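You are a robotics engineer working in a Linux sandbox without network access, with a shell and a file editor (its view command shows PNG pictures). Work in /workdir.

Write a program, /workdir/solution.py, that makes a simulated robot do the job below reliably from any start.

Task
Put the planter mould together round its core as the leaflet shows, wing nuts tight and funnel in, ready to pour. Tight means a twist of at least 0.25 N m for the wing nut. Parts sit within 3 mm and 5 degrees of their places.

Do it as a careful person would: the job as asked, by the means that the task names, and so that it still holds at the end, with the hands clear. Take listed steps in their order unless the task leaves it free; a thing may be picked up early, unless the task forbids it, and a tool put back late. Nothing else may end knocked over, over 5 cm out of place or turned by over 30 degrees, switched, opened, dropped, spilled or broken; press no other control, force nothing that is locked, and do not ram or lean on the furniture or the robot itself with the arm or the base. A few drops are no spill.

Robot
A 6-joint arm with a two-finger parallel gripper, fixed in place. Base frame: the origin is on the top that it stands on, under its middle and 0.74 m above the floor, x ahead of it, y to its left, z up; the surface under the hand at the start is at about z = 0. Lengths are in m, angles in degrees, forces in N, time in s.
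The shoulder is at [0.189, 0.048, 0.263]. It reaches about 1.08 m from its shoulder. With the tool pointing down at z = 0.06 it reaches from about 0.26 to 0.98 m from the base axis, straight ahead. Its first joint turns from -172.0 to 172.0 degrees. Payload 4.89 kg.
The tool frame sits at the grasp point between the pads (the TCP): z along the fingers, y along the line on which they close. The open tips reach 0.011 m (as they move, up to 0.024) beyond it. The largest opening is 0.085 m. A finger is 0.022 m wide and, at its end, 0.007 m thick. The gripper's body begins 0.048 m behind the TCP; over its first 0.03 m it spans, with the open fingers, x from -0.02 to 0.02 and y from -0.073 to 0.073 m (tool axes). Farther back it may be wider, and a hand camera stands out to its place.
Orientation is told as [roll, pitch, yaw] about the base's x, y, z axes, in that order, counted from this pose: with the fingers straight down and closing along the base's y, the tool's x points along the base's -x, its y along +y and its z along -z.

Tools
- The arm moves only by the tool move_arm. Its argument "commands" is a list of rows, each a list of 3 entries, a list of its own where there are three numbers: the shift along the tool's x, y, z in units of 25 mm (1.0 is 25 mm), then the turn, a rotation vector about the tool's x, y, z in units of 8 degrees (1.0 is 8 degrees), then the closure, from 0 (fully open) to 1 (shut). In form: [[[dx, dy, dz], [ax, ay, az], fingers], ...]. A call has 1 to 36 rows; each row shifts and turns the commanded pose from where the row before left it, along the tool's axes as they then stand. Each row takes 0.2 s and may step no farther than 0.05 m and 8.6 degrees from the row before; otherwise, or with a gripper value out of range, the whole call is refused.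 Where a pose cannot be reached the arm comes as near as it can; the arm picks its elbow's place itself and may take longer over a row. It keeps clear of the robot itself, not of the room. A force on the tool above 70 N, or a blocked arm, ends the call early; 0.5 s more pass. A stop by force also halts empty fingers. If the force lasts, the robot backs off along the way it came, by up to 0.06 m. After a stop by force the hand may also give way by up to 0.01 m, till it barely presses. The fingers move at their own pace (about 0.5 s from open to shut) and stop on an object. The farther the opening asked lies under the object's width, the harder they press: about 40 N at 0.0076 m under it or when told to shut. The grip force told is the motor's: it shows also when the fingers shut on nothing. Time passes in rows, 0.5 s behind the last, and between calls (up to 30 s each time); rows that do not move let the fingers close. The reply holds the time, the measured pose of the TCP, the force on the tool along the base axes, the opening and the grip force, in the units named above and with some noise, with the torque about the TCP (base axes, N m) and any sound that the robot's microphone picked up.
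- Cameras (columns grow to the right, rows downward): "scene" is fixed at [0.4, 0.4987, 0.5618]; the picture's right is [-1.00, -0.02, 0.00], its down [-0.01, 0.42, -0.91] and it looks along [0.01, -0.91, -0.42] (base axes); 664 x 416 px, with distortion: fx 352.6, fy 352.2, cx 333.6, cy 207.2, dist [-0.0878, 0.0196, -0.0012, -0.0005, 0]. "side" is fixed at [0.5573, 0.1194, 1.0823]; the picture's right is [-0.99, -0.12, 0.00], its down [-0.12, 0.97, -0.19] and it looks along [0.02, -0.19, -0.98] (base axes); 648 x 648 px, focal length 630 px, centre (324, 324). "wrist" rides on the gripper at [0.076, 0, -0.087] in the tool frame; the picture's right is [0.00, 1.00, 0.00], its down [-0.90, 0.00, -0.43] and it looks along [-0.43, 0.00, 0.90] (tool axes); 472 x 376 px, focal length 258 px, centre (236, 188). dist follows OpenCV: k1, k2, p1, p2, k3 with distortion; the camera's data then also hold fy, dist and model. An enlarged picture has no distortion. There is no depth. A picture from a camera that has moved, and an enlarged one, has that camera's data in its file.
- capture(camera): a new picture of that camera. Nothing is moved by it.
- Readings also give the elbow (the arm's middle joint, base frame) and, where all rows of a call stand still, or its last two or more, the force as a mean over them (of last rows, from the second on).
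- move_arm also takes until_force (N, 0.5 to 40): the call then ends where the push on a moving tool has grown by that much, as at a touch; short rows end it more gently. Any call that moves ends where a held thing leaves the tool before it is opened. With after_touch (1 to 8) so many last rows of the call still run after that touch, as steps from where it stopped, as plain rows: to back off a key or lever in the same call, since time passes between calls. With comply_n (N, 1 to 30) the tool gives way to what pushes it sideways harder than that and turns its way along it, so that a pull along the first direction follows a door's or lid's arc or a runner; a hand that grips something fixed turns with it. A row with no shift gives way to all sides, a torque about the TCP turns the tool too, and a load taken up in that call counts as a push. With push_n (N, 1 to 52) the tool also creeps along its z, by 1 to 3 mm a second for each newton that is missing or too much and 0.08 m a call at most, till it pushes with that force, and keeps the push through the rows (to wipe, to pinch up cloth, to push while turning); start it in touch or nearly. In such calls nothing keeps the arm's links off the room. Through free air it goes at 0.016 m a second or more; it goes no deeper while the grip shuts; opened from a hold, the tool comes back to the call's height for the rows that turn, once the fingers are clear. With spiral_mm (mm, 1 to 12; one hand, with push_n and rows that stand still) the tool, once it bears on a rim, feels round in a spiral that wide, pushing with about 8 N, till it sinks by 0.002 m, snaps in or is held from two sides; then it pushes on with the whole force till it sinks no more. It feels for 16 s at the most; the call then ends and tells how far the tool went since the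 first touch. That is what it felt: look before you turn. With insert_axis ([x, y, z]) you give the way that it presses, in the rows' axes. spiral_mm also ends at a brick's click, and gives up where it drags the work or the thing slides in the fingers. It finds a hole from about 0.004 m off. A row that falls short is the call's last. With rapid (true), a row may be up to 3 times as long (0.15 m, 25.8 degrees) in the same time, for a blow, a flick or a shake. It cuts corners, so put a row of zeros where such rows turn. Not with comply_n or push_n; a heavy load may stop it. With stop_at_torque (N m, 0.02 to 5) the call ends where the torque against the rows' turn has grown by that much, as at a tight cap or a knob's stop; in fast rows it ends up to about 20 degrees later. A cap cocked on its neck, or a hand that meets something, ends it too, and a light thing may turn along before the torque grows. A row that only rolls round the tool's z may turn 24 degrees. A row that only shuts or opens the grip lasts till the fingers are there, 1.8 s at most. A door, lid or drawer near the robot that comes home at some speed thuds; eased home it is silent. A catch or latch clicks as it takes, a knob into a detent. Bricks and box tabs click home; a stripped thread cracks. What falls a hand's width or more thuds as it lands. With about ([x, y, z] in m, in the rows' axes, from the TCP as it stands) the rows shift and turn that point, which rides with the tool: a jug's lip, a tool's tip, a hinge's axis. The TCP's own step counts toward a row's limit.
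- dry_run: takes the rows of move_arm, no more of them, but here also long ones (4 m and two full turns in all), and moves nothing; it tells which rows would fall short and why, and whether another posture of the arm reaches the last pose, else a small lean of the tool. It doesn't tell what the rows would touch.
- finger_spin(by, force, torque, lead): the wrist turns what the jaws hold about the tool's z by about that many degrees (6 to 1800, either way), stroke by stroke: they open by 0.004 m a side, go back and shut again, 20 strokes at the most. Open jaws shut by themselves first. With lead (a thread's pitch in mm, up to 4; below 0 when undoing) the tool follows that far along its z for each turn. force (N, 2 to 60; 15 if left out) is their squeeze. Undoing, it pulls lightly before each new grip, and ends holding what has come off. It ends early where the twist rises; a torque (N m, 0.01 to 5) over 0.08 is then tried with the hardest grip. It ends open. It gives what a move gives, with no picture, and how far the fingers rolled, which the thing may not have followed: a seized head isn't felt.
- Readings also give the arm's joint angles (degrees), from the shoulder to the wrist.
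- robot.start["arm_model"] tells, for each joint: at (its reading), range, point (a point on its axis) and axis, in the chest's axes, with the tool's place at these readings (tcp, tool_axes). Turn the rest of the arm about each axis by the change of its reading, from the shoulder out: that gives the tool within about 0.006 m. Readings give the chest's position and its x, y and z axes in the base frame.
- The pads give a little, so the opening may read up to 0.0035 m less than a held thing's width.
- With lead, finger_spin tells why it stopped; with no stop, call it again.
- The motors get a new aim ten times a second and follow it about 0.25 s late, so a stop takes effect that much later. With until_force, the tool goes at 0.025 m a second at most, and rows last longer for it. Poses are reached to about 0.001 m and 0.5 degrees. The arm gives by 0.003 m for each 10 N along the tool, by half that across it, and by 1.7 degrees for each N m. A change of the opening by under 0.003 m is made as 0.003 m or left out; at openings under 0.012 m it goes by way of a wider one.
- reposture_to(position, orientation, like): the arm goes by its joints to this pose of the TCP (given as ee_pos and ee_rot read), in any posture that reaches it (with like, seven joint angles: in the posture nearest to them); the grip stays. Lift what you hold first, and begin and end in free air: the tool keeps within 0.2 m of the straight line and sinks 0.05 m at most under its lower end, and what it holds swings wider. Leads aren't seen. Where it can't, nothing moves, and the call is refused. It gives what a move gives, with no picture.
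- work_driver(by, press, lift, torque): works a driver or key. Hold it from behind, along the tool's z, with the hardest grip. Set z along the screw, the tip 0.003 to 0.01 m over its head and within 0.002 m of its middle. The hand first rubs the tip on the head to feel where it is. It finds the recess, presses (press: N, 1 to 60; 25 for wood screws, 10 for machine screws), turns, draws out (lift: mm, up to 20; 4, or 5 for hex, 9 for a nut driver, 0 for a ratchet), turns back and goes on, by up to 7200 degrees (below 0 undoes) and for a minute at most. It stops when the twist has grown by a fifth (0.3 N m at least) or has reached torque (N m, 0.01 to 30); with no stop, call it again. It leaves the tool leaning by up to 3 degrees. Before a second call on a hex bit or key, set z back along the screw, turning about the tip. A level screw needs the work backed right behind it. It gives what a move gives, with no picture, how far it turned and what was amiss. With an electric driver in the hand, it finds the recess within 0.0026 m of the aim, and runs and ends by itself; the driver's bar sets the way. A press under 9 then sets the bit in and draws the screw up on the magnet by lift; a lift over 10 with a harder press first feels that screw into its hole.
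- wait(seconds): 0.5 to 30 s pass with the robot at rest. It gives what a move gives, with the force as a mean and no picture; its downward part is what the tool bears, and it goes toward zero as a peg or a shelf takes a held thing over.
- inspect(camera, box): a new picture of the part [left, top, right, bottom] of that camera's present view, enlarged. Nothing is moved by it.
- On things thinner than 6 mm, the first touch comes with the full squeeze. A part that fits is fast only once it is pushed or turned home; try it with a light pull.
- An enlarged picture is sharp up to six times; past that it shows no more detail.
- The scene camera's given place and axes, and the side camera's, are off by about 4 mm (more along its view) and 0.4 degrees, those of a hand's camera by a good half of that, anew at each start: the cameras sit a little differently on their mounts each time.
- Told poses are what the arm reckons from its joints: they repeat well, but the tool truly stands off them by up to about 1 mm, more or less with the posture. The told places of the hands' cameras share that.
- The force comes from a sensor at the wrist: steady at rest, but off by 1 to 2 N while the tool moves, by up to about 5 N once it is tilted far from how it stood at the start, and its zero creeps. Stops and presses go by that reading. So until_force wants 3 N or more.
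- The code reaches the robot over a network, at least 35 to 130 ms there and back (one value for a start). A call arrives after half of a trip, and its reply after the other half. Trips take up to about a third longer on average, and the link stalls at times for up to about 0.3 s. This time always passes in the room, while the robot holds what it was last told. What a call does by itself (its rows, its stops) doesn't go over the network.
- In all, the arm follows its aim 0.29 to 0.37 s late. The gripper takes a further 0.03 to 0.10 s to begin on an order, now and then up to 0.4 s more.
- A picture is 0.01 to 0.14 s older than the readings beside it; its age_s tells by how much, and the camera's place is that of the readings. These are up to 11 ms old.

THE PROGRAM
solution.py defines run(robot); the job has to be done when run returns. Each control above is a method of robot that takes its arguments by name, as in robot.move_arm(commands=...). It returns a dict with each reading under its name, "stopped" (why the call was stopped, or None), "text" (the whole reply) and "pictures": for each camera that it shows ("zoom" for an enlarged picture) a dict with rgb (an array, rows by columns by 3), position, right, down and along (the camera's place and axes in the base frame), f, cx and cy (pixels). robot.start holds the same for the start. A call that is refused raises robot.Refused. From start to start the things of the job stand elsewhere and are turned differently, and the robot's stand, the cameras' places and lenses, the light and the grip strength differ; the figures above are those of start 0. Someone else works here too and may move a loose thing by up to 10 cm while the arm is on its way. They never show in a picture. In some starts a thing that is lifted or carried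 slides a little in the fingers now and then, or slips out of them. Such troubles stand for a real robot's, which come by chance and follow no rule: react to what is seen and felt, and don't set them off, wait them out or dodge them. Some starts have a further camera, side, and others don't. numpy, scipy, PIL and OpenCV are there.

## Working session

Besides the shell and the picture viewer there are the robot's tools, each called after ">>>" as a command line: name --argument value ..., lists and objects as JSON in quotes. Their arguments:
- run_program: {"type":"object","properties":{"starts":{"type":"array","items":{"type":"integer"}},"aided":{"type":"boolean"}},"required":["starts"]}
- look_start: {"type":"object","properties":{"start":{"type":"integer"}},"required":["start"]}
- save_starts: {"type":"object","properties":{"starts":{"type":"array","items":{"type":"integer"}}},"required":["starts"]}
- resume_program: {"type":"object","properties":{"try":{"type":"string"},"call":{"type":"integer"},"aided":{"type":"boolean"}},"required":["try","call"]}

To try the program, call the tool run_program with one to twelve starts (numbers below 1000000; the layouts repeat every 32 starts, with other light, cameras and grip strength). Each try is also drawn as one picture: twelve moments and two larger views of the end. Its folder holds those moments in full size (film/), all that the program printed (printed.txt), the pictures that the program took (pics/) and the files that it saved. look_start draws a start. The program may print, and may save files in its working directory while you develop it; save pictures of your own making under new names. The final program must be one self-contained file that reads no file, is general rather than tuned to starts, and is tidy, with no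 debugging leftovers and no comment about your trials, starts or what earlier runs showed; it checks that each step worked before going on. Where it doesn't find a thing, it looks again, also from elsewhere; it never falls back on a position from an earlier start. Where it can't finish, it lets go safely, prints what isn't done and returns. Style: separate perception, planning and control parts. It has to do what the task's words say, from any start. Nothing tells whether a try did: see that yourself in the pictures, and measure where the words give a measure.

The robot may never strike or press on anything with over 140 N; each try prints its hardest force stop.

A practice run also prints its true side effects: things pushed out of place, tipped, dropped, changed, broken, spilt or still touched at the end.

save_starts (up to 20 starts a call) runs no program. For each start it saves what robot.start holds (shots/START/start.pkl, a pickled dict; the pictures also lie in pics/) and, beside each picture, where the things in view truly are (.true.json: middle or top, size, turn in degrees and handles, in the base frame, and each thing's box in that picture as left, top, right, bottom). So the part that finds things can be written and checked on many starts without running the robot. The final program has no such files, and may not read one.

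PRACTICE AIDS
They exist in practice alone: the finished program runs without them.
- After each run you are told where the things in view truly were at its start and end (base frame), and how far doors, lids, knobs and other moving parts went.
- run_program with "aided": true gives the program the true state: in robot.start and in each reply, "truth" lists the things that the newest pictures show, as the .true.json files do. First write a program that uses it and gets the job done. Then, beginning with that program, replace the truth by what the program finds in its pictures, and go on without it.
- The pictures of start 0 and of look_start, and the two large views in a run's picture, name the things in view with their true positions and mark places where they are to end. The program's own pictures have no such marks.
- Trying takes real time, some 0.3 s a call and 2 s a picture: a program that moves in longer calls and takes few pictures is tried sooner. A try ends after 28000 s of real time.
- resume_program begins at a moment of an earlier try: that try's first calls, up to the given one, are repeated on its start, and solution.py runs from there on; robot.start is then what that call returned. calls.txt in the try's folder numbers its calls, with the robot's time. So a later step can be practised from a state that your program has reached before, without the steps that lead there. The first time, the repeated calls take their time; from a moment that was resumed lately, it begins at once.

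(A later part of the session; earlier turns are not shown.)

```bash
cd /workdir && cat src/d_kinematics.py src/e1_space.py
```

```text
# ======================================================================================
# Planning: the arm's kinematics
# ======================================================================================

TOOL_DOWN = frame(np.diag([-1.0, 1.0, -1.0]))


class Kinematics:
    """Closed-form model of the six-joint arm in its elbow-up posture; angles in degrees.

    Barred are the postures that the arm has declined to take.
    """

    FOLDED, BERTH = 160.5, 5.0

    def __init__(self, start):
        model, used = start["arm_model"], [0, 1, 3, 4, 5, 6]
        point, axis = np.array(model["point"])[used], np.array(model["axis"])[used]
        self.limits = np.array(model["range"])[used]
        self.base = point[0] + start["chest position"]
        flat = point - np.outer(point @ axis[1], axis[1])
        self.upper, self.fore = np.linalg.norm(flat[2] - flat[1]), np.linalg.norm(flat[3] - flat[2])
        self.aside = (point[5] - point[0]) @ axis[1]
        self.link = (point[4] - point[5]) @ axis[4]
        self.tool = (model["tcp"] - point[4]) @ axis[5]
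        self.barred = []

    @staticmethod
    def _plane(azimuth):
        c, s = np.cos(azimuth), np.sin(azimuth)
        return np.array([c, s, 0.0]), np.array([-s, c, 0.0])

    @staticmethod
    def swing(shoulder):
        """How far the first joint may turn either way before the arm meets the pole behind it."""
        return (np.interp(shoulder, [21, 27, 33, 38, 43, 50, 55], [-106, -108.5, -112, -114.5, -118, -127, -148]),
                np.interp(shoulder, [-30, -14, -12, -3, 4], [60, 74, 81, 105, 121]))

    def bar(self, joints, pose):
        """Bars the posture just ahead of the given one on the way to a pose."""
        ahead = self.solve(pose, margin=-5, bend=0)
        if ahead is not None:
            self.barred.append(joints[:5] + self.BERTH * unit((ahead - joints)[:5]))

    def chain(self, q):
        """The tool pose, and the arm's links as capsules: (starts, ends, radii)."""
        q1, q2, q3, q4, q5, q6 = np.radians(q)
        ahead, left = self._plane(q1)
        elbow = self.base + self.upper * (ahead * np.sin(q2) + UP * np.cos(q2))
        wrist = elbow + self.fore * (ahead * np.sin(q2 + q3) + UP * np.cos(q2 + q3))
        pitch = q2 + q3 - q4
        out, down = ahead * np.cos(pitch) - UP * np.sin(pitch), -ahead * np.sin(pitch) - UP * np.cos(pitch)
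        knuckle = wrist + self.aside * left
        centre = knuckle + self.link * out
        z = down * np.sin(q5) + left * np.cos(q5)
        x = -out * np.cos(q6) - cross(z, out) * np.sin(q6)
        pose = frame(np.stack([x, cross(z, x), z], axis=1), centre + self.tool * z)
        links = [(self.base - 0.15 * UP, self.base, 0.07),
                 (self.base, self.base + 0.15 * left, 0.07),
                 (self.base + 0.138 * left, elbow + 0.138 * left, 0.06),
                 (elbow + 0.15 * left, elbow, 0.065),
                 (elbow, wrist, 0.05),
                 (wrist - 0.02 * left, knuckle, 0.046),
                 (knuckle - 0.025 * out, centre, 0.046),
                 (centre - 0.025 * z, centre + 0.13 * z, 0.044)]
        return pose, tuple(np.array(column) for column in zip(*links))

    def solve(self, pose, margin=3.0, bend=12.0):
        """Joint angles for a tool pose; None where it is out of reach or near a joint's end."""
        x, z = pose[:3, 0], pose[:3, 2]
        centre = pose[:3, 3] - self.tool * z - self.base
        radius = np.hypot(centre[0], centre[1])
        if radius < 1.15 * self.aside:
            return None
        q1 = np.arctan2(centre[1], centre[0]) - np.arcsin(self.aside / radius)
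        ahead, left = self._plane(q1)
        if abs(z @ left) > 0.93:
            return None
        pitch = np.arctan2(-z @ ahead, -z[2])
        out = ahead * np.cos(pitch) - UP * np.sin(pitch)
        far, high = centre @ ahead - self.link * np.cos(pitch), centre[2] + self.link * np.sin(pitch)
        cosine = (far ** 2 + high ** 2 - self.upper ** 2 - self.fore ** 2) / (2 * self.upper * self.fore)
        if not np.cos(np.radians(self.FOLDED - bend / 4)) < cosine < np.cos(np.radians(bend)):
            return None
        q3 = np.arccos(cosine)
        q2 = np.arctan2(far, high) - np.arctan2(self.fore * np.sin(q3), self.upper + self.fore * cosine)
        q = np.degrees([q1, q2, q3, q2 + q3 - pitch, np.arccos(z @ left), np.arctan2(-x @ cross(z, out), -x @ out)])
        inside = np.all(q > self.limits[:, 0] + margin) and np.all(q < self.limits[:, 1] - margin)
        return q if inside else None


# ======================================================================================
# Planning: free space and routes
# ======================================================================================

PLINTH_POINTS = surface_points(PLINTH, 12 * MM)
PLINTH_EDGES = np.vstack([np.linspace(*ends, 100) for ends in PLINTH.vertices[PLINTH.edges[PLINTH.crease]]])
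POLE, POLE_RADIUS, POLE_HEAD = np.array([-0.08, -0.17, 0.0]), 0.06, 0.815


def distance_to_links(points, starts, ends, radii):
    """The least distance between some points and some capsules."""
    along = ends - starts
    lengths = np.sum(along * along, axis=1, keepdims=True)
    ahead = along @ points.T - np.sum(along * starts, axis=1, keepdims=True)
    share = np.clip(ahead / lengths, 0, 1)
    squares = np.einsum("ij,ij->i", points, points) - 2 * starts @ points.T + share * (share * lengths - 2 * ahead)
    return np.min(np.sqrt(np.maximum(squares.min(axis=1) + np.sum(starts * starts, axis=1), 0)) - radii)


def distances_to_hand(points, opening):
    """For each box of the hand, its distance from the nearest of some points given in the tool frame."""
    low, high = hand_boxes(opening)[..., None]
    outside = np.maximum(np.abs(np.ascontiguousarray(points.T) - (low + high) / 2) - (high - low) / 2, 0)
    return np.sqrt(np.min(np.einsum("ijk,ijk->ik", outside, outside), axis=1, initial=1.0))


class Space:
    """What stands round the arm: a cloud of points, the table top, and the wall as (normal, offset)."""

    AMPLE, ELBOW_ROOM = 0.03, np.array([20, 20, 20, 18, 18, 6]) * MM

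    def __init__(self, kinematics, clouds, wall):
        self.kinematics, self.wall = kinematics, wall
        self.cloud = np.vstack([PLINTH_POINTS, PLINTH_EDGES, *clouds])
        self.tree = cKDTree(self.cloud)
        things = np.vstack(clouds + [np.array([[9.0, 0.0, 0.0]])])
        self.sparse = things[np.unique(np.floor(things / 0.015), axis=0, return_index=True)[1]]

    def room(self, joints, opening, load=None):
        """The free room round the fingers, and round the rest of the hand, the arm and a load (tool-frame points)."""
        tool, links = self.kinematics.chain(joints)
        near = self.cloud[self.tree.query_ball_point(apply(tool, np.array([0.01, 0, -0.06])), 0.125)]
        corners = apply(tool, box_corners(*hand_boxes(opening)))
        hand = np.minimum(distances_to_hand(apply(inverse(tool), near), opening), corners[..., 2].min(axis=1))
        normal, offset = self.wall
        starts, ends, radii = (column[2:] for column in links)
        rest = [self.AMPLE, hand[2:].min(), offset - (corners @ normal).max(),
                distance_to_links(self.sparse, starts, ends, radii + self.ELBOW_ROOM),
                distance_to_links(PLINTH_POINTS, starts, ends, radii + 0.003),
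                distance_to_links(POLE[None], starts[1:3] * (1, 1, 0), ends[1:3] * (1, 1, 0), np.array([0.095, 0.09])),
                np.min(np.minimum(starts[:, 2], ends[:, 2]) - radii) - 0.01,
                np.min(offset - np.maximum(starts @ normal, ends @ normal) - radii) - 0.01,
                distance_to_links(corners.reshape(-1, 3), *(column[:5] for column in links)) - 0.005,
                distance_to_links(np.array([starts[-1], ends[-1]]), *(column[:4] for column in links)) - 0.055]
        low, high = self.kinematics.swing(joints[1])
        outer = np.vstack([corners.reshape(-1, 3), ends[-3:]])
        rest += [(1 + min(joints[0] - low, high - joints[0])) * 5 * MM,
                 max(POLE_HEAD - ends[2, 2], (joints[0] + 90) * 5 * MM),
                 *((np.linalg.norm(joints[:5] - posture) - Kinematics.BERTH) * 5 * MM for posture in self.kinematics.barred),
                 np.linalg.norm((outer - POLE)[:, :2], axis=1).min() - POLE_RADIUS]
        if load is not None:
            points = apply(tool, load)
            rest += [self.tree.query(points, distance_upper_bound=self.AMPLE)[0].min(), points[:, 2].min()]
        return min(hand[:2].min(), self.AMPLE), min(rest)

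    def admits(self, pose, opening, margin):
        joints = self.kinematics.solve(pose)
        return joints is not None and min(self.room(joints, opening)) > margin


class Router:
    """Finds a short free way for the hand, and what it carries, through poses above the way's two ends."""

    LEVELS, CRUISE = (0.0, 0.03, 0.06, 0.09, 0.13, 0.18, 0.25, 0.35), 0.08

    def __init__(self, space, opening, load=None):
        self.space, self.kinematics, self.opening, self.load = space, space.kinematics, opening, load
        self.outline = np.vstack([*box_corners(*hand_boxes(opening)), *([] if load is None else [load])])

    def route(self, start, end):
        """The way's legs, each a list of poses, one a row; None if there is no way."""
        nodes = [self.kinematics.solve(pose, margin=0, bend=0) for pose in (start, end)]
        if nodes[0] is None or nodes[1] is None:
            return None
        self.ends = [(pose[:3, 3], self._room(joints)) for pose, joints in zip((start, end), nodes)]
        off_pole = [np.r_[joints[0] - np.copysign(angle, joints[0]), joints[1:]] for joints in nodes for angle in (8, 16, 28)]
        nodes = np.array(nodes + off_pole + [joints for pose in (start, end) for joints in self._above(pose)])
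        poses = np.array([self.kinematics.chain(joints)[0] for joints in nodes])
        steps = poses[:, None, :3, 3] - poses[:, :3, 3]
        lengths = np.linalg.norm(steps, axis=2) / 0.046 + np.linalg.norm(nodes[:, None] - nodes, axis=2) / 25 + 4
        high = np.array([apply(pose, self.outline)[:, 2].min() >= self.CRUISE for pose in poses])
        steep = np.linalg.norm(steps[..., :2], axis=2) < 0.03 + np.abs(steps[..., 2])
        lengths *= steep | (high & high[:, None])
        ways = itertools.chain((self._shortest(nodes, lengths.copy(), margin) for margin in (0.018, 0.008, 0.003)),
                               (self._explore(nodes, margin) for margin in (0.01, 0.003)))
        way = next(filter(None, ways), None)
        return way and [self._rows(a, b) for a, b in zip(way, way[1:])]

    def _above(self, pose):
        """Joint angles for the pose raised, set upright, and drawn toward the middle of the arm's reach."""
        upright = swung(pose, pose[:3, 2], -UP)
        out = (pose[:3, 3] - self.kinematics.base) * (1, 1, 0)
        for level, share, turned in itertools.product(self.LEVELS, (0, 0.15, 0.4, 1), (pose, upright)):
            joints = self.kinematics.solve(shift(*(share * (unit(out) * 0.5 - out) + level * UP)) @ turned, 1.0, 8.0)
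            if joints is not None and (turned is pose or gap(pose, upright)[1] > 3):
                low, high = self.kinematics.swing(joints[1])
                yield np.r_[np.clip(joints[0], low + 6, high - 6), joints[1:]]

    def _shortest(self, nodes, lengths, margin):
        """Takes the shortest way and checks it, striking out what is blocked and shunning its like, till one is free."""
        free = set()
        for _ in range(150):
            before, way = dijkstra(lengths, indices=1, return_predecessors=True)[1], [0]
            while before[way[-1]] >= 0:
                way.append(before[way[-1]])
            if way[-1] != 1:
                return None
            for a, b in [(a, a) for a in way[1:-1]] + list(zip(way, way[1:])):
                if (a, b) not in free and not self._leg_is_free(nodes[a], nodes[b], margin):
                    lengths[[a, b]] *= 1.0 + 0.2 * (np.array([[a], [b]]) > 1) if a != b else 0
                    lengths[a, b] = lengths[b, a] = 0
                    lengths[:, [a, b]] = lengths[[a, b]].T
                    break
                free.add((a, b))
            else:
                return list(nodes[way])
        return None

    def _explore(self, nodes, margin):
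        """Grows trees of free legs from the way's two ends, toward random postures, till they meet."""
        random, trees = np.random.default_rng(0), ([[nodes[0]]], [[nodes[1]]])
        for side in (0, 1) * 200:
            aim = np.clip(random.choice(nodes) + random.normal(0, 12, 6), nodes.min(axis=0), nodes.max(axis=0))
            branch = min(trees[side], key=lambda way: self._length(way[-1], aim))
            tip = branch[-1] + (aim - branch[-1]) * min(1.0, 12 / self._length(branch[-1], aim))
            if self._leg_is_free(branch[-1], tip, margin):
                trees[side].append(branch + [tip])
                facing = min(trees[1 - side], key=lambda way: self._length(way[-1], tip))
                if self._leg_is_free(tip, facing[-1], margin):
                    return self._shortened((branch + [tip] + facing[::-1])[::-1 if side else 1], margin)
        return None

    def _shortened(self, way, margin):
        if len(way) < 3:
            return way
        ahead = next((k for k in range(len(way) - 1, 1, -1) if self._leg_is_free(way[0], way[k], margin)), 1)
        return way[:1] + self._shortened(way[ahead:], margin)

    @staticmethod
    def _length(a, b):
        """Roughly how many centimetres the hand goes between two postures."""
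        return np.abs(b - a) @ (0.8, 0.8, 0.6, 0.4, 0.3, 0.12) + 1e-9

    def _room(self, joints):
        return min(self.space.room(joints, self.opening, self.load))

    def _leg_is_free(self, a, b, margin):
        """Near the way's ends less room is asked: about what there is at the end, and more with the distance from it."""
        count, growth = 1 + int(self._length(a, b)), min(0.25, 25 * margin)
        for k in sorted(range(1, count + 1), key=lambda k: -(k & -k)):
            joints = a + (b - a) * k / count
            place = self.kinematics.chain(joints)[0][:3, 3]
            near_ends = [room - 0.3 * abs(room) - 0.5 * MM + growth * np.linalg.norm((place - at) * (1, 1, 0.1))
                         for at, room in self.ends]
            if self._room(joints) < min(margin, *near_ends):
                return False
        return True

    def _rows(self, a, b):
        count = 1
        while True:
            shares = np.arange(count + 1) / count
            shares -= 0.08 * np.sin(2 * np.pi * shares)
            poses = [self.kinematics.chain(a + (b - a) * share)[0] for share in shares]
            excess = max(np.max(np.divide(gap(p, q), (0.046, 8.0))) for p, q in zip(poses, poses[1:]))
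            if excess <= 1:
                return poses[1:]
            count = max(count + 1, int(count * excess))
```

```bash
cd /workdir && cat src/e2_grasps.py src/e3_seats.py; cat dev/logger.py; cat verdict.py
```

```text
# ======================================================================================
# Planning: grasps, and the transfers that bring a part to its place
# ======================================================================================

class Pinch:
    """Where the pads may take a part (mm): the middle, the line of closing, the width there, how far the
    tips go past the middle, the play when open, the most slant against the part's axis, a cost, and how far
    below the middle the part has a ledge."""

    def __init__(self, middle, across, width, depth, play, slant=180, cost=0, ledge=np.inf):
        self.middle, self.across = np.array(middle, float) * MM, np.array(across, float)
        self.width, self.depth, self.opening = width * MM, depth * MM, min((width + play) * MM, FULL_OPENING)
        self.slant, self.cost, self.ledge = slant, cost, ledge * MM


def directions(count, first=0.0, full=180.0):
    return [turn("z", first + k * full / count)[:3, 0] for k in range(count)]


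PINCHES = {
    FOOT: [Pinch((0, 0, 18), way, 50.3, 6, 14, ledge=7) for way in directions(4, 22.5)]
    + [Pinch(62 * way + 4 * UP, UP, 9, 5.5, 18, cost=60) for way in directions(4, 45, full=360)],
    CORE: [Pinch((0, 0, 51), way, 12, 8, 20) for way in directions(12)]
    + [Pinch((0, 0, 26), way, 35, 9, 20, cost=25) for way in directions(12)] + [Pinch((0, 0, 30), UP, 60, 4, 14, cost=60)],
    SIDE: [Pinch((-0.5, 0, 60.5), (1, 0, 0), 19, 5, 12, slant=2),
           Pinch((-0.5, 0, 57), (1, 0, 0), 20, 8, 20, slant=40, cost=25, ledge=9),
           Pinch((-0.5, 0, 38), (0, 1, 0), 64.8, 8, 18, cost=30),
           Pinch((-0.5, 0, 16), (0, 1, 0), 64.8, 8, 18, cost=60),
           Pinch((-0.5, 0, 22), (0, 1, 0), 64.8, 4.5, 18, cost=90),
           Pinch((0, 0, 33), (0, 0, 1), 66, 7, 14, cost=60)]
    + [Pinch((-2.7, 15 * side, 57), (0.924, 0.383 * side, 0), 16.6, 8, 22, slant=55, cost=25, ledge=9) for side in (1, -1)],
    COLLAR: [Pinch(44.6 * way + 28 * UP, way, 6.9, 6.5, 16, slant=55) for way in directions(24, full=360)],
    BAR: [Pinch((x, 0, 8), (0, 1, 0), 33.7, 5.5, 20, cost=abs(x) / 2) for x in (0, 25, -25, 50, -50)]
    + [Pinch((x, y, 7), UP, 13.9, 5, 14, cost=60) for x in (-25, 25) for y in (-10, 10)],
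    NUT: [Pinch((0, 0, 14.5), turn("y", angle)[:3, 0], 42, 8, 14, cost=4 * abs(angle)) for angle in (0, -12, 12)]
    + [Pinch((0, 0, 7), (0, 1, 0), 17.8, 4.5, 14, slant=30, cost=40)],
    FUNNEL: [Pinch((0, 0, 41), way, 52, 8, 18) for way in directions(12)]
    + [Pinch((0, 0, 5), way, 14.6, 4, 16, cost=40) for way in directions(6)],
}


class Grasp:
    """A pinch and the tool's pose in the part's frame."""

    def __init__(self, kind, pinch, tool):
        self.kind, self.pinch, self.tool = kind, pinch, tool
        self.slant = np.degrees(np.arccos(np.clip(-tool[2, 2], -1, 1)))

    @property
    def load(self):
        return apply(inverse(self.tool), self.kind.points[::3])

    @cached_property
    def fits(self):
        """Whether the hand, open and shut, keeps clear of the part that it takes."""
        points = apply(inverse(self.tool), self.kind.points)
        wide, shut = (distances_to_hand(points, w) for w in (self.pinch.opening, self.pinch.width))
        return wide.min() > 2.5 * MM and shut[2:].min() > 4 * MM


def grasps_of(part):
    """The ways to take a part as it lies: from above or tilted about the line of closing, which is level or, for
    a stray part, may slope with it. Close to the ground or a ledge, a tilted hand takes it with its pads' lower corners.
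    """
    kind, pose, local, ground, grasps = part.kind, part.pose, inverse(part.pose), max(0, part.points[:, 2].min()), []
    for pinch, sloping in itertools.product(PINCHES[kind], range(1 + part.stray)):
        across, middle = pose[:3, :3] @ pinch.across, apply(pose, pinch.middle)
        slope = 90 - angle_between(across, UP)
        if not (3 < abs(slope) < 72 if sloping else abs(slope) < 18.6):
            continue
        above = frame(pos=middle) @ turn("z", heading(across) - 90) @ turn("x", slope * sloping) @ TOOL_DOWN
        height = min(middle[2] - ground, pinch.ledge if pose[2, 2] > 0.8 else np.inf) - 1.6 * MM
        for tilt in range(-60, 61, 2 if kind is NUT else 5):
            c, s = np.cos(np.radians(tilt)), abs(np.sin(np.radians(tilt))) + 1e-9
            depth = min(pinch.depth, max((height - PAD_HALF * s) / c, 0.9 * height / (s + c)))
            inside = min(PAD_HALF, (height - depth * c + 1e-9) / s)
            tool = above @ turn("y", tilt) @ shift(np.sign(tilt) * (PAD_HALF - inside), 0, depth - finger_reach(pinch.width))
            if min(depth, inside) > 3.3 * MM:
                grasps += [Grasp(kind, pinch, local @ tool @ turn("z", roll)) for roll in (0, 180)]
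    return [grasp for grasp in grasps if grasp.slant <= grasp.pinch.slant]


def backed_off(tool, distance):
    return tool @ shift(z=-distance)


class Stop:
    """A pose for a part to be taken from or put in: how far above it the part is clear of everything,
    how far the tool may be tilted there, the ways to take the part from there, and where it settles once let go."""

    def __init__(self, pose, entry=0.0, tilt=65, cost=0.0, grasps=None, settled=None):
        self.pose, self.entry, self.tilt, self.cost, self.grasps = pose, entry, tilt, cost, grasps
        self.settled = settled or self


class Planner:
    """Finds a grasp that suits both where a part lies and where it is to go, by way of the table if need be."""

    APPROACH, HOVER, EFFORT = 0.055, 0.008, 6000
    STEADY_RESTS = {CORE: [0, 1], SIDE: [0, 1, 2, 3], NUT: [0, 1], FUNNEL: [1, 3]}
    LEANS = {FOOT: [turn(axis, angle) for axis in "xy" for angle in (-35, 35)], BAR: [turn("x", -50), turn("x", 50)]}

    def __init__(self, space, part, goals, spots, shunned=(), unfit=()):
        """Shunned are tool poses that have failed to take the part; unfit are pinches that have failed to seat it."""
        self.space, self.goals, self.shunned, self.unfit = space, goals, list(shunned), unfit
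        self.start = Stop(part.pose, entry=0.017, tilt=76 if part.stray else 65, grasps=grasps_of(part))
        self.stages, self.ratings, self.onward, self.effort = [], {}, {}, 0
        for rest in self.STEADY_RESTS.get(part.kind, [0]):
            grasps = grasps_of(Part(part.kind, part.kind.rests[rest]))
            self.stages += [Stop(part.kind.lying(rest, x, y, yaw), cost=8 * rank + 10 * rest, grasps=grasps)
                            for rank, (x, y) in enumerate(spots) for yaw in range(0, 360, 30)]
        self.stages += [Stop(part.kind.grounded(flat.pose @ lean), cost=flat.cost + 60, grasps=[], settled=flat)
                        for lean in self.LEANS.get(part.kind, []) * part.stray for flat in self.stages]

    def first_transfer(self):
        """(grasp, stop) for the first of as few transfers as may be; None if there is no way."""
        for count in (1, 2, 3):
            for _ in range(4):
                found = self._transfer(self.start, count, choices=10)
                if found is None:
                    break
                grasp, stop = found
                lifted, hovering = (shift(z=s.entry + self.HOVER) @ s.pose @ grasp.tool for s in (self.start, stop))
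                if Router(self.space, grasp.pinch.width, grasp.load).route(lifted, hovering):
                    return found
                self.shunned.append(self.start.pose @ grasp.tool)
        return None

    def _leads_on(self, stage, count):
        if (stage, count) not in self.onward:
            self.onward[stage, count] = count == 0 or self._transfer(stage, count, choices=1) is not None
        return self.onward[stage, count]

    def _transfer(self, start, count, choices):
        """The best of the first few pairs of grasp and stop from which the goal is reached in count transfers."""
        grasps, stops = start.grasps, self.goals if count == 1 else self.stages
        if not grasps or not stops:
            return None
        tools = np.array([grasp.tool for grasp in grasps])
        picks, places = start.pose @ tools, np.array([stop.pose for stop in stops])[:, None] @ tools
        costs = self._awkwardness(picks, start.tilt) + self._awkwardness(places, np.array([[stop.tilt] for stop in stops]))
        costs += [grasp.pinch.cost for grasp in grasps] + np.array([[stop.cost] for stop in stops])
        costs += np.random.default_rng(0).random(costs.shape)
        for tool in self.shunned:
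            costs += [60 * (gap(pick, tool)[1] < 20) for pick in picks]
        found = [(np.inf, None)]
        for j, i in zip(*np.unravel_index(np.argsort(costs, axis=None), costs.shape)):
            if costs[j, i] >= min(cost for cost, _ in found) or len(found) > choices:
                break
            if self.onward.get((stops[j].settled, count - 1), True) and self.ratings.get((grasps[i], stops[j]), True):
                taking = self._rating(grasps[i], start)
                putting = taking and self._rating(grasps[i], stops[j])
                if putting and self._leads_on(stops[j].settled, count - 1):
                    swing = 0.04 * abs(taking[1][5] - putting[1][5])
                    found.append((costs[j, i] + taking[0] + putting[0] + swing, (grasps[i], stops[j])))
        return min(found, key=lambda entry: entry[0])[1]

    @staticmethod
    def _awkwardness(tools, most_tilt):
        """The cost of tool poses for being tilted, the more so with the camera on the lower side."""
        share = np.degrees(np.arccos(np.clip(-tools[..., 2, 2], -1, 1))) / most_tilt
        return np.where(share > 1, np.inf, 65 * share * (1 + share) + 40 * np.maximum(-tools[..., 2, 0], 0) ** 2)

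    def _rating(self, grasp, stop):
        if (grasp, stop) not in self.ratings:
            self.ratings[grasp, stop] = self._rate(grasp, stop)
        return self.ratings[grasp, stop]

    def _rate(self, grasp, stop):
        """A penalty for being cramped or stretched, and the joint angles; None if the hand cannot get there."""
        tool, opening = stop.pose @ grasp.tool, grasp.pinch.opening
        heights = apply(tool, box_corners(*hand_boxes(opening)))[..., 2]
        if heights[:2].min() < 1.0 * MM or heights[2:].min() < 4 * MM or (stop.grasps is None and grasp.pinch in self.unfit):
            return None
        poses = [tool, shift(z=stop.entry + self.HOVER) @ tool, backed_off(tool, 0.02), backed_off(tool, self.APPROACH)]
        solutions = list(itertools.takewhile(lambda joints: joints is not None,
                                             (self.space.kinematics.solve(pose, margin=6.0) for pose in poses)))
        if len(solutions) < len(poses) or self.effort > self.EFFORT:
            return None
        self.effort += 1
        least = 1.0
        for joints, width in [(solutions[0], grasp.pinch.width)] + [(joints, opening) for joints in solutions]:
            fingers, rest = self.space.room(joints, width)
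            if fingers < 0.9 * MM or rest < 4 * MM:
                return None
            least = min(least, rest)
        stretch = max(0.0, 30 - min(joints[2] for joints in solutions))
        return (1500 * max(0.0, 0.02 - least) + stretch, solutions[0]) if grasp.fits else None


# ======================================================================================
# Planning: the leaflet's steps, places to look from and places to set a part down
# ======================================================================================

class Seat:
    """A part's place in the plate's frame (mm), and the height above which the part is clear of the mould."""

    def __init__(self, kind, x, height, entry, yaw=0):
        self.kind, self.entry = kind, (entry - height) * MM
        self.pose = turn("z", yaw) @ shift(x * MM, 0, height * MM)

    def goals(self, plate):
        """All poses in which the part fills this seat."""
        step, tilt = (15, 110) if self.kind is NUT else (self.kind.period or 15, 65)
        return [Stop(plate.pose @ self.pose @ turn("z", yaw), self.entry, tilt) for yaw in range(0, 360, step)]


def leaflet_steps():
    return [Seat(FOOT, 0, 17, 20),
            Seat(CORE, 0, 39, 50),
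            *(Seat(SIDE, SIDE_RADIUS, 25, 99, yaw) for yaw in (45, 135, 225, 315)),
            Seat(COLLAR, 0, 73, 99),
            Seat(BAR, 0, 107.2, 133),
            *(Seat(NUT, x, 128.2, 133) for x in (-80, 80)),
            Seat(FUNNEL, 0, 107.6, 121)]


def outlook(base, azimuth):
    """A high pose from which the camera sees a wide sector of the table."""
    return shift(*base[:2]) @ turn("z", azimuth) @ shift(0.38, 0, 0.54) @ turn("y", 4) @ TOOL_DOWN


def viewpoints(space, mount, target, distance, now, rolls=range(-165, 180, 30), used=(), size=0.09):
    """Free tool poses that show a target of some size beside the fingers; best are those that are upright, near by and not used yet."""
    kinematics, found = space.kinematics, []
    for roll, lean, aside in itertools.product(rolls, (0, -20, 20, -35, 35), (0, -20, 20)):
        tool = turn("z", heading(target - kinematics.base)) @ turn("y", lean) @ turn("x", aside) @ turn("z", roll) @ TOOL_DOWN
        camera = tool @ mount
        sight = unit(camera[:3, 2] - 0.2 * camera[:3, 1])
        place = target - camera[:3, 3] - distance * sight
        tool = shift(*place[:2], max(place[2], 0.15)) @ tool
        joints = kinematics.solve(tool, margin=6.0)
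        if joints is not None:
            line = target - np.linspace(size, distance - 0.05, 12)[:, None] * sight
            cost = angle_between(sight, -UP) + 0.5 * np.hypot(lean, aside) + 0.06 * np.abs(joints - now).sum()
            cost += 40 * sum(angle_between(eye - target, -sight) < 16 for eye in used)
            cost += 100 * np.clip(2 - space.tree.query(line)[0].min() / 0.012, 0, 1)
            cost += 100 * (distance_to_links(line, *(column[:5] for column in kinematics.chain(joints)[1])) < 0.02)
            found.append((cost, tool, joints))
    for _, tool, joints in sorted(found, key=lambda entry: entry[0]):
        if min(space.room(joints, FULL_OPENING)) > 0.02:
            yield tool


def shove_of(space, part, floor, fixed, spots, aside):
    """The two ends of a stroke with which the shut fingers push a hemmed-in part toward an open spot; or None.

    The part may brush loose things if it has to, but not run into the fixed ones, given as clouds of points.
    A stroke that passes aside of its middle also turns it.
    """
    points, height, table, strokes = part.points, part.centre[2] + 2 * MM, floor.inside(0.05), []
    clouds = space.cloud, np.vstack([PLINTH_POINTS, PLINTH_EDGES, *fixed])
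    anything, immovable = (cKDTree(cloud[cloud[:, 2] > points[:, 2].min() + 0.011]) for cloud in clouds)
    footprints = cKDTree(anything.data[:, :2])

    def runs_into(things, step):
        before, after = (np.sum(things.query(moved_to, distance_upper_bound=3 * MM)[0] < 1) for moved_to in (points, points + step))
        return after > 2 * before

    for way in directions(24, full=360):
        brushing = 0.0
        for length in itertools.takewhile(lambda length: not runs_into(immovable, length * way), 0.01 * np.arange(1, 8)):
            goal, brushing = part.centre + length * way, brushing + 0.015 * runs_into(anything, length * way)
            astray = min((np.linalg.norm(goal[:2] - spot) for spot in spots), default=0)
            if floor.at(table, goal[None]):
                strokes.append((min(footprints.query(goal[:2])[0], 0.12) + 0.5 * length - 0.4 * astray - brushing, heading(way), length))
    for _, way, length in sorted(strokes, reverse=True):
        track = shift(*part.centre[:2], height) @ turn("z", way) @ shift(y=aside)
        x, y, z = apply(inverse(track), points).T
        contact = np.min(x, initial=0, where=(np.abs(y) < 0.015) & (z > -2 * MM))
        for lean, yaw in itertools.product((0, 20, -20, 35, -35), range(0, 360, 30)):
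            hand = turn("z", yaw) @ turn("y", lean) @ TOOL_DOWN @ shift(z=-finger_reach(0))
            start, end = (track @ shift(contact + along) @ hand for along in (-0.017, length - 0.008))
            poses = [start, *straight(start, end, 0.015)]
            if distances_to_hand(apply(inverse(start), points), 0).min() > 2 * MM and all(
                    space.admits(shift(z=lift) @ pose, 0, 2.5 * MM) for lift in (0, 0.025, 0.05) for pose in poses):
                return start, end
    return None


def free_spots(floor, space, part, used):
    """A few places on the table to set a part down: far from everything, and open to the hand from many sides."""
    free = floor.inside(0.06) & ~widened(~floor.bare & ~floor.near(part.centre, part.kind.radius + 0.015), 0.02 / floor.CELL)
    spots, base, (normal, offset) = floor.cells[::8, ::8][free[::8, ::8]], space.kinematics.base, space.wall
    spots = spots[np.abs(np.linalg.norm((spots - base)[:, :2], axis=1) - 0.55) < 0.2]
    room = np.minimum(cKDTree(space.cloud[:, :2]).query(spots[:, :2])[0], offset - spots @ normal)
    rated, chosen = [], []
    for spot, free_round in zip(spots, room):
        above = shift(*spot[:2], 0.07) @ turn("z", heading(spot - base))
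        if free_round > max(0.055, part.kind.radius + 0.02) and space.admits(above @ TOOL_DOWN, 0.05, 0.015):
            sides = sum(space.admits(above @ turn(axis, lean) @ TOOL_DOWN, 0.05, 0.015) for axis in "xy" for lean in (-45, 45))
            rated.append((min(free_round, 0.14) + 0.02 * sides - 0.08 * np.linalg.norm(spot - part.centre), spot[:2]))
    for _, spot in sorted(rated, key=lambda entry: -entry[0]):
        if all(np.linalg.norm(spot - other) > 0.1 for other in chosen + used):
            chosen.append(spot)
    return chosen[:4]
import pickle,time,traceback,sys,resource
from PIL import Image
np.set_printoptions(precision=2,suppress=True,linewidth=200)
LOG=open('log.txt','w'); N=[0]; T0=time.process_time(); SIM=[0.0]; CALLS=[0]
def log(*a): print('%4d %5.0f %4.0f'%(CALLS[0],SIM[0],time.process_time()-T0),*a,file=LOG,flush=True)
_print=print
def print(*a,**k):
    if 'file' in k: return _print(*a,**k)
    _print(*a); log('##',*a)
def dpose(A,B): return np.r_[(B[:3,3]-A[:3,3])*1e3,np.degrees(rotation_vector(B@inverse(A)))]
def where(p):
    r=min(range(len(p.kind.rests)),key=lambda r:angle_between(p.pose[2,:3],p.kind.rests[r][2,:3]))
    return '%s@%.0f,%.0f,%.0f y%.0f r%d'%(p.kind.name[:4],*(p.centre*1e3),heading(p.pose[:3,0]),r)
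def snap(name,pic,parts,others=(),extra=None):
    im=pic.rgb.copy()
    try:
        if parts:
            P,n=visible_edges(pic,parts,others)
            if len(P):
                u=pic.pixels(P); d=pic.distance_to_edge(u,n)
                for (x,y),e in zip(np.rint(u).astype(int),d): im[y,x:x+2]=(0,255,0) if e<1.6 else (255,0,255)
    except Exception as x: log('snap',repr(x))
    N[0]+=1; Image.fromarray(im).save('o%03d_%s.jpg'%(N[0],name),quality=88)
    pickle.dump(dict(png=cv2.imencode('.png',pic.rgb)[1],f=pic.f,centre=pic.centre,told=pic.told,tool=pic.tool,opening=pic.opening,lens=pic.lens.copy(),parts=[(p.kind.name,p.pose) for p in parts],others=[(p.kind.name,p.pose) for p in others],extra=extra),open('o%03d_%s.pkl'%(N[0],name),'wb'))
    return 'o%03d'%N[0]
FITS=[]
_Fit=Fit
class Fit(_Fit):
    def __init__(s,*a,**k):
        _Fit.__init__(s,*a,**k); FITS.append(s)
        if 'lens_spread' in k:
            log('calib %.2f'%s.score,dpose(s.parts[0].pose,s.poses[0]),s.lens_change*1e3)
_locate=locate
def locate(parts,picture,spread,others,about=None):
    FITS.clear(); before=[p.pose for p in parts]; ok=_locate(parts,picture,spread,others,about); who=sys._getframe(1).f_code.co_name.strip('_').replace('look_at_','')
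    A=FITS[0].about
    log('  fit',snap(who,picture,parts,others,dict(before=before,spread=spread,about=about)),who,parts[0].kind.name[:4],'/'.join('%.2f'%f.score for f in FITS),'' if ok else 'FAIL',dpose(A,parts[0].pose@inverse(before[0])@A).round(1))
    return ok
_recognise=recognise
def recognise(picture,blob,hidden,others,kinds):
    p=_recognise(picture,blob,hidden,others,kinds); g=p.grade if p else 0
    c=picture.ground(np.argwhere(blob).mean(0)[::-1],0)
    log('  rec',snap('rec',picture,[p] if p else [],others,dict(blob=np.packbits(blob),hidden=np.packbits(hidden))) if g>0.25 or SAVEALL else '-','%.2f'%g,where(p) if p else 'none at %s'%(None if c is None else (c[:2]*1e3).round()),'like %.2f'%(likeness(picture,p,hidden) or 0) if p else '')
    return p
SAVEALL=False
_stray=recognise_stray
def recognise_stray(witnesses,kind,known,middle):
    p=_stray(witnesses,kind,known,middle)
    log('  STRAY',[snap('stray',w.picture,[p],known,dict(middle=middle,kind=kind.name)) for w in witnesses][0],len(witnesses),'%.2f'%p.grade,where(p),'tilt %.0f'%angle_between(p.pose[:3,2],UP),'middle',(middle*1e3).round())
    return p
def wrapm(cls,name,before=None,after=None):
    f=getattr(cls,name)
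    def g(s,*a,**k):
        if before: before(s,*a,**k)
        r=f(s,*a,**k)
        if after: after(s,r,*a,**k)
        return r
    setattr(cls,name,g)
def _read(s,r,reply):
    SIM[0]=reply['time_s']; s.text=reply['text']
wrapm(Arm,'read',after=_read)
def _follow(s,r,poses,**k):
    snd=[l for l in s.text.split('\n') if 'sound' in l.lower() or 'heard' in l or 'microphone' in l]
    if r or k or snd or len(poses)==1 or len(poses)==3: log('   mv',len(poses),k or '','z%.1f'%(s.pose[2,3]*1e3),'off',dpose(s.aim,s.pose).round(1),'F',s.force.round(1),'Tz %.2f'%s.torque[2],'w%.1f'%(s.width*1e3),'q6 %.0f'%s.joints[5],'STOP '+r[:60] if r else '',*snd)
    if (r or s._miss(s.aim)>2) and not any(x in (r or '') for x in ('left the tool','torque grew','force on the tool changed')): log('   TEXT',' / '.join(l for l in s.text.split('\n') if not l.startswith(('time','ee_','ft_','torque','width','grip_','joint','chest','elbow')))[:400],'q',s.joints.round(),'want',(poses[-1][:3,3]*1e3).round()); pickle.dump(dict(poses=poses,pose=s.pose,joints=s.joints),open('stop%03d.pkl'%CALLS[0],'wb'))
wrapm(Arm,'follow',after=_follow)
def _obs(s,pic,*a,**k):
    log(' observed',snap('wide',pic,s.things(),(),dict(foreign=np.packbits(s.floor.foreign),bare=np.packbits(s.floor.bare))),'eye',(pic.eye*1e3).round(),'lost' if s.plate_lost else '','foreign',s.floor.occupied.sum(),'|',', '.join(where(p) for p in s.loose))
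wrapm(World,'observe',after=_obs)
wrapm(World,'place_leaflet',after=lambda s,r,pics: log('leaflet',where(s.leaflet) if s.leaflet else None,'wall %.1f %.3f'%(heading(s.wall[0]),s.wall[1]),[snap('survey',p,s.things()) for p in pics] if not s.plate else ''))
wrapm(Scout,'go_to_see',after=lambda s,r,t,d,**k: log(' see',(t*1e3).round(),d,r,'tilt %.0f'%angle_between(s.arm.pose[:3,2],-UP)))
wrapm(Scout,'sweep',before=lambda s,d,done,everywhere=False,kind=None: None if done() else log('sweep',d,everywhere))
wrapm(Scout,'stray_at',before=lambda s,k,p,but=None: log(' stray_at',k.name,(p*1e3).round(),'second look' if but else ''))
wrapm(Eyes,'align',after=lambda s,r,*a: log('align',s.arm.offset*1e3,s.mount[:3,3]*1e3))
wrapm(Job,'advance',before=lambda s,seat: log('== ADVANCE',seat.kind.name,'rss',resource.getrusage(resource.RUSAGE_SELF).ru_maxrss//1024))
LAST=[None]
wrapm(Planner,'__init__',before=lambda s,sp,part,*a: LAST.__setitem__(0,part))
def _plan(s,r):
    if r is None:
        log(' plan NONE',s.effort); pickle.dump(dict(cloud=s.space.cloud,wall=s.space.wall,pose=s.start.pose,kind=LAST[0].kind.name,stray=LAST[0].stray,goals=[(g.pose,g.entry,g.tilt) for g in s.goals],spots=[t.pose[:2,3] for t in s.stages[::12][:3]]),open('plan%03d.pkl'%N[0],'wb'))
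    else: log(' plan width %.0f slant %.0f tilt %.0f>%.0f'%(r[0].pinch.width*1e3,r[0].slant,*(angle_between((x.pose@r[0].tool)[:3,2],-UP) for x in (s.start,r[1]))),'final' if r[1].grasps is None else 'stage '+where(Part(r[0].kind,r[1].pose)),'effort',s.effort)
wrapm(Planner,'first_transfer',after=_plan)
def _route(s,r,a,b):
    if r is None:
        log(' NO ROUTE',(a[:3,3]*1e3).round(),(b[:3,3]*1e3).round(),getattr(s,'ends',None) and [round(e[1]*1e3,1) for e in s.ends]); pickle.dump(dict(cloud=s.space.cloud,wall=s.space.wall,a=a,b=b,opening=s.opening,load=s.load),open('route%03d.pkl'%CALLS[0],'wb'))
wrapm(Router,'route',after=_route)
wrapm(Hand,'shove',before=lambda s,p,a,b: log(' SHOVE',where(p),((b-a)[:3,3]*1e3).round()))
wrapm(Hand,'_lower',after=lambda s,r,seat,goal,h,f: log('  lowered',f,dpose(goal,s.part.pose).round(1)))
def _nutlook(s,r,seat):
    f=max(FITS[-6:],key=lambda f:f.score); log('  nut',snap('nut',f.pictures[0],[Part(NUT,f.poses[0])],s.world.things()),sorted(round(f.score,2) for f in FITS[-6:])[::-2].__repr__().replace('np.float64',''),dpose(seat.pose,r@turn('z',-heading(r[:3,0]))).round(1))
wrapm(NutDriver,'_look',after=_nutlook)
wrapm(NutDriver,'_pull_tight',after=lambda s,r,idle: log('  TIGHT',r,'%.2f'%(s.arm.torque[2]-idle)))
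class Counting:
    def __init__(s,r): s.r=r; s.start=r.start; s.Refused=r.Refused
    def __getattr__(s,n):
        def f(**k):
            CALLS[0]+=1; return getattr(s.r,n)(**k)
        return f
_run=run
def run(robot):
    try: _run(Counting(robot))
    except Exception:
        log(traceback.format_exc()); _print('CRASH',traceback.format_exc()[-300:])
    log('end','rss',resource.getrusage(resource.RUSAGE_SELF).ru_maxrss//1024)
import sys,glob,re
for d in sorted(glob.glob(f'runs/{sys.argv[1]}_start*')):
    L=open(d+'/log.txt').read()
    ev=[re.sub(r'stopped on the way: +(stopped in row )?\d+: the held thing left.*','SLIP',re.sub(r'^.*## (Trying again: )?','',l))[:48] for l in L.split('\n') if '##' in l and 'is assembled' not in l]
    print(d.split('start')[1],'OK' if 'is assembled' in L else 'FAIL',re.findall(r'TIGHT True (\S+)',L),'shove',L.count('SHOVE'),'|',' ; '.join(ev[:9]))
```

```bash
cd /workdir && cat dev/load.py | head -30; grep -n "NO ROUTE" runs/033_*/log.txt; grep -n -B14 -A16 "NO ROUTE" runs/033_start1088/log.txt | cut -c1-200
```

```text
import glob as _g
for _f in sorted(_g.glob('/workdir/src/*.py')): exec(compile(open(_f).read(),_f,'exec'))
exec(open('/workdir/dev/common.py').read())
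np.set_printoptions(precision=2,suppress=True,linewidth=170)
def overlay(pic,parts,others=(),hand=False):
    im=pic.rgb.copy()
    if parts:
        P,n=visible_edges(pic,parts,others); u=pic.pixels(P); d=pic.distance_to_edge(u,n)
        for (x,y),e in zip(np.rint(u).astype(int),d): im[y:y+2,x:x+2]=(0,255,0) if e<1.6 else (255,0,255)
    if hand:
        m=pic.hand_mask.astype(np.uint8); im[(m-cv2.erode(m,np.ones((3,3))))>0]=(255,255,0)
    return im
def dpose(A,B):
    return np.r_[(B[:3,3]-A[:3,3])*1e3,np.degrees(rotation_vector(B@inverse(A)))]
KIND={k.name:k for k in KINDS+[LEAFLET]}
def reload_pic(f,lens=None):
    d=pickle.load(open(f,'rb')); T=d['told']
    if 'png' in d: d['rgb']=cv2.imdecode(d['png'],1)
    p=Picture(dict(rgb=d['rgb'],f=d['f'],cx=d['centre'][0]+.5,cy=d['centre'][1]+.5,right=T[:3,0],down=T[:3,1],along=T[:3,2],position=T[:3,3]),d['lens'].copy() if lens is None else lens,inverse(d['tool'])@T,d['opening'])
    p.extra=d.get('extra')
    return p,[Part(KIND[n],P) for n,P in d.get('parts',[])],[Part(KIND[n],P) for n,P in d.get('others',[])]
runs/033_start1088/log.txt:239: 264   393   55  NO ROUTE [ 478. -117.   50.] [ 589. -296.  157.] None
225- 250   372   52    mv 1  z134.3 off [-0.1  0.3 -0.1  0.  -0.2  0. ] F [ 1.3 -0.6  1.1] Tz -0.01 w53.6 q6 64 
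226- 252   374   52   fit o096 confirm clam 0.92  [ 0.5 -0.2  0.7  0.1  0.2 -0.1]
227- 252   374   52 == ADVANCE wing nut rss 324
228- 253   376   52  see [ 483. -116.    8.] 0.28 True tilt 0
229- 255   376   53   rec o097 0.77 wing@483,-117,8 y-95 r1 like 0.93
230- 255   376   53  observed o098 eye [482. -47. 277.]  foreign 418 | funn@911,-228,24 y0 r0, wing@428,-290,8 y-21 r1, wing@483,-117,8 y-95 r1
231- 255   376   55  plan width 42 slant 72 tilt 24>72 final effort 115
232- 257   382   55   fit o099 pick wing 0.79/0.79  [ 0.2  0.4  0.2 -0.8 -0.2 -0.1]
233- 258   385   55    mv 8 {'until_force': 8} z44.0 off [ 0.3  0.3 -0.9  0.1 -0.3  0.4] F [ 1.8 -0.1 -0.4] Tz -0.01 w56.9 q6 -36 
234- 259   387   55    mv 5 {'until_force': 8} z27.1 off [-0.5  0.1 -0.4  0.1 -0.5  0.3] F [ 1.8 -0.7 -0.7] Tz 0.01 w56.9 q6 -34 
235- 260   388   55    mv 7 {'until_force': 4} z21.6 off [-0.5  0.1 -0.1  0.1 -0.5  0.3] F [ 2.3 -0.5  0.3] Tz 0.00 w56.9 q6 -34 STOP stopped in row 6: the force on the tool changed by as much a
236- 261   389   55    mv 1  z24.4 off [-0.3  0.1 -0.3  0.2 -0.2  0.3] F [ 2.1 -1.  -0.9] Tz 0.01 w56.9 q6 -34 
237- 262   391   55    mv 1  z24.3 off [-0.5  0.2 -0.4  0.3 -0.1  0.2] F [ 1.5 -0.7 -1.1] Tz 0.00 w42.0 q6 -34 
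238- 263   392   55    mv 1  z24.3 off [-0.5  0.2 -0.4  0.3 -0.1  0.2] F [ 1.4 -0.8 -0.7] Tz 0.00 w42.0 q6 -34 
239: 264   393   55  NO ROUTE [ 478. -117.   50.] [ 589. -296.  157.] None
240- 264   393   55 ## Trying again: no free way.
241- 265   394   55    mv 1  z64.1 off [-0.4  0.3 -0.6  0.2 -0.1  0.2] F [ 2.3 -0.4 -1.6] Tz -0.01 w42.0 q6 -34 
242- 266   397   55    mv 11 {'until_force': 5} z24.3 off [-0.1  0.3  0.1  0.3 -0.1  0.2] F [ 1.4 -0.3 -0.3] Tz -0.01 w42.0 q6 -34 STOP stopped in row 11: the force on the tool changed by as much 
243- 267   398   55    mv 1  z24.3 off [-0.1  0.3  0.1  0.3 -0.1  0.2] F [ 1.2 -0.5 -0.7] Tz 0.00 w55.9 q6 -34 
244- 268   400   55 == ADVANCE wing nut rss 324
245- 269   403   55  see [ 484. -117.    8.] 0.33 True tilt 0
246- 271   403   56   rec o100 0.81 wing@484,-120,8 y-95 r2 like 0.94
247- 271   403   56  observed o101 eye [ 402. -117.  326.]  foreign 418 | funn@911,-228,24 y0 r0, wing@428,-290,8 y-21 r1, wing@484,-120,8 y-95 r2
248- 272   405   56  see [ 484. -120.    8.] 0.28 True tilt 0
249- 274   405   57   rec o102 0.77 wing@484,-120,8 y-94 r2 like 0.93
250- 274   405   57  observed o103 eye [ 414. -119.  276.]  foreign 418 | funn@911,-228,24 y0 r0, wing@428,-290,8 y-21 r1, wing@484,-120,8 y-94 r2
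251- 274   405   58  plan width 42 slant 67 tilt 30>67 final effort 66
252- 276   414   58   fit o104 pick wing 0.90  [-0.8  0.1 -0.   1.8  0.1 -0.7]
253- 277   417   58    mv 7 {'until_force': 8} z44.0 off [ 0.5  0.1  0.1  0.1 -0.   0.2] F [ 1.5 -0.9 -0.3] Tz 0.04 w55.9 q6 143 
254- 278   419   58    mv 5 {'until_force': 8} z26.7 off [ 0.8  0.4  0.2  0.2 -0.   0.5] F [ 1.7 -0.1 -0.7] Tz -0.03 w55.9 q6 144 
255- 279   420   58    mv 6 {'until_force': 4} z21.8 off [ 0.8  0.4  0.2  0.2 -0.   0.5] F [ 1.4 -0.8  0.1] Tz 0.02 w55.9 q6 144 STOP stopped in row 6: the force on the tool changed by as much a
```

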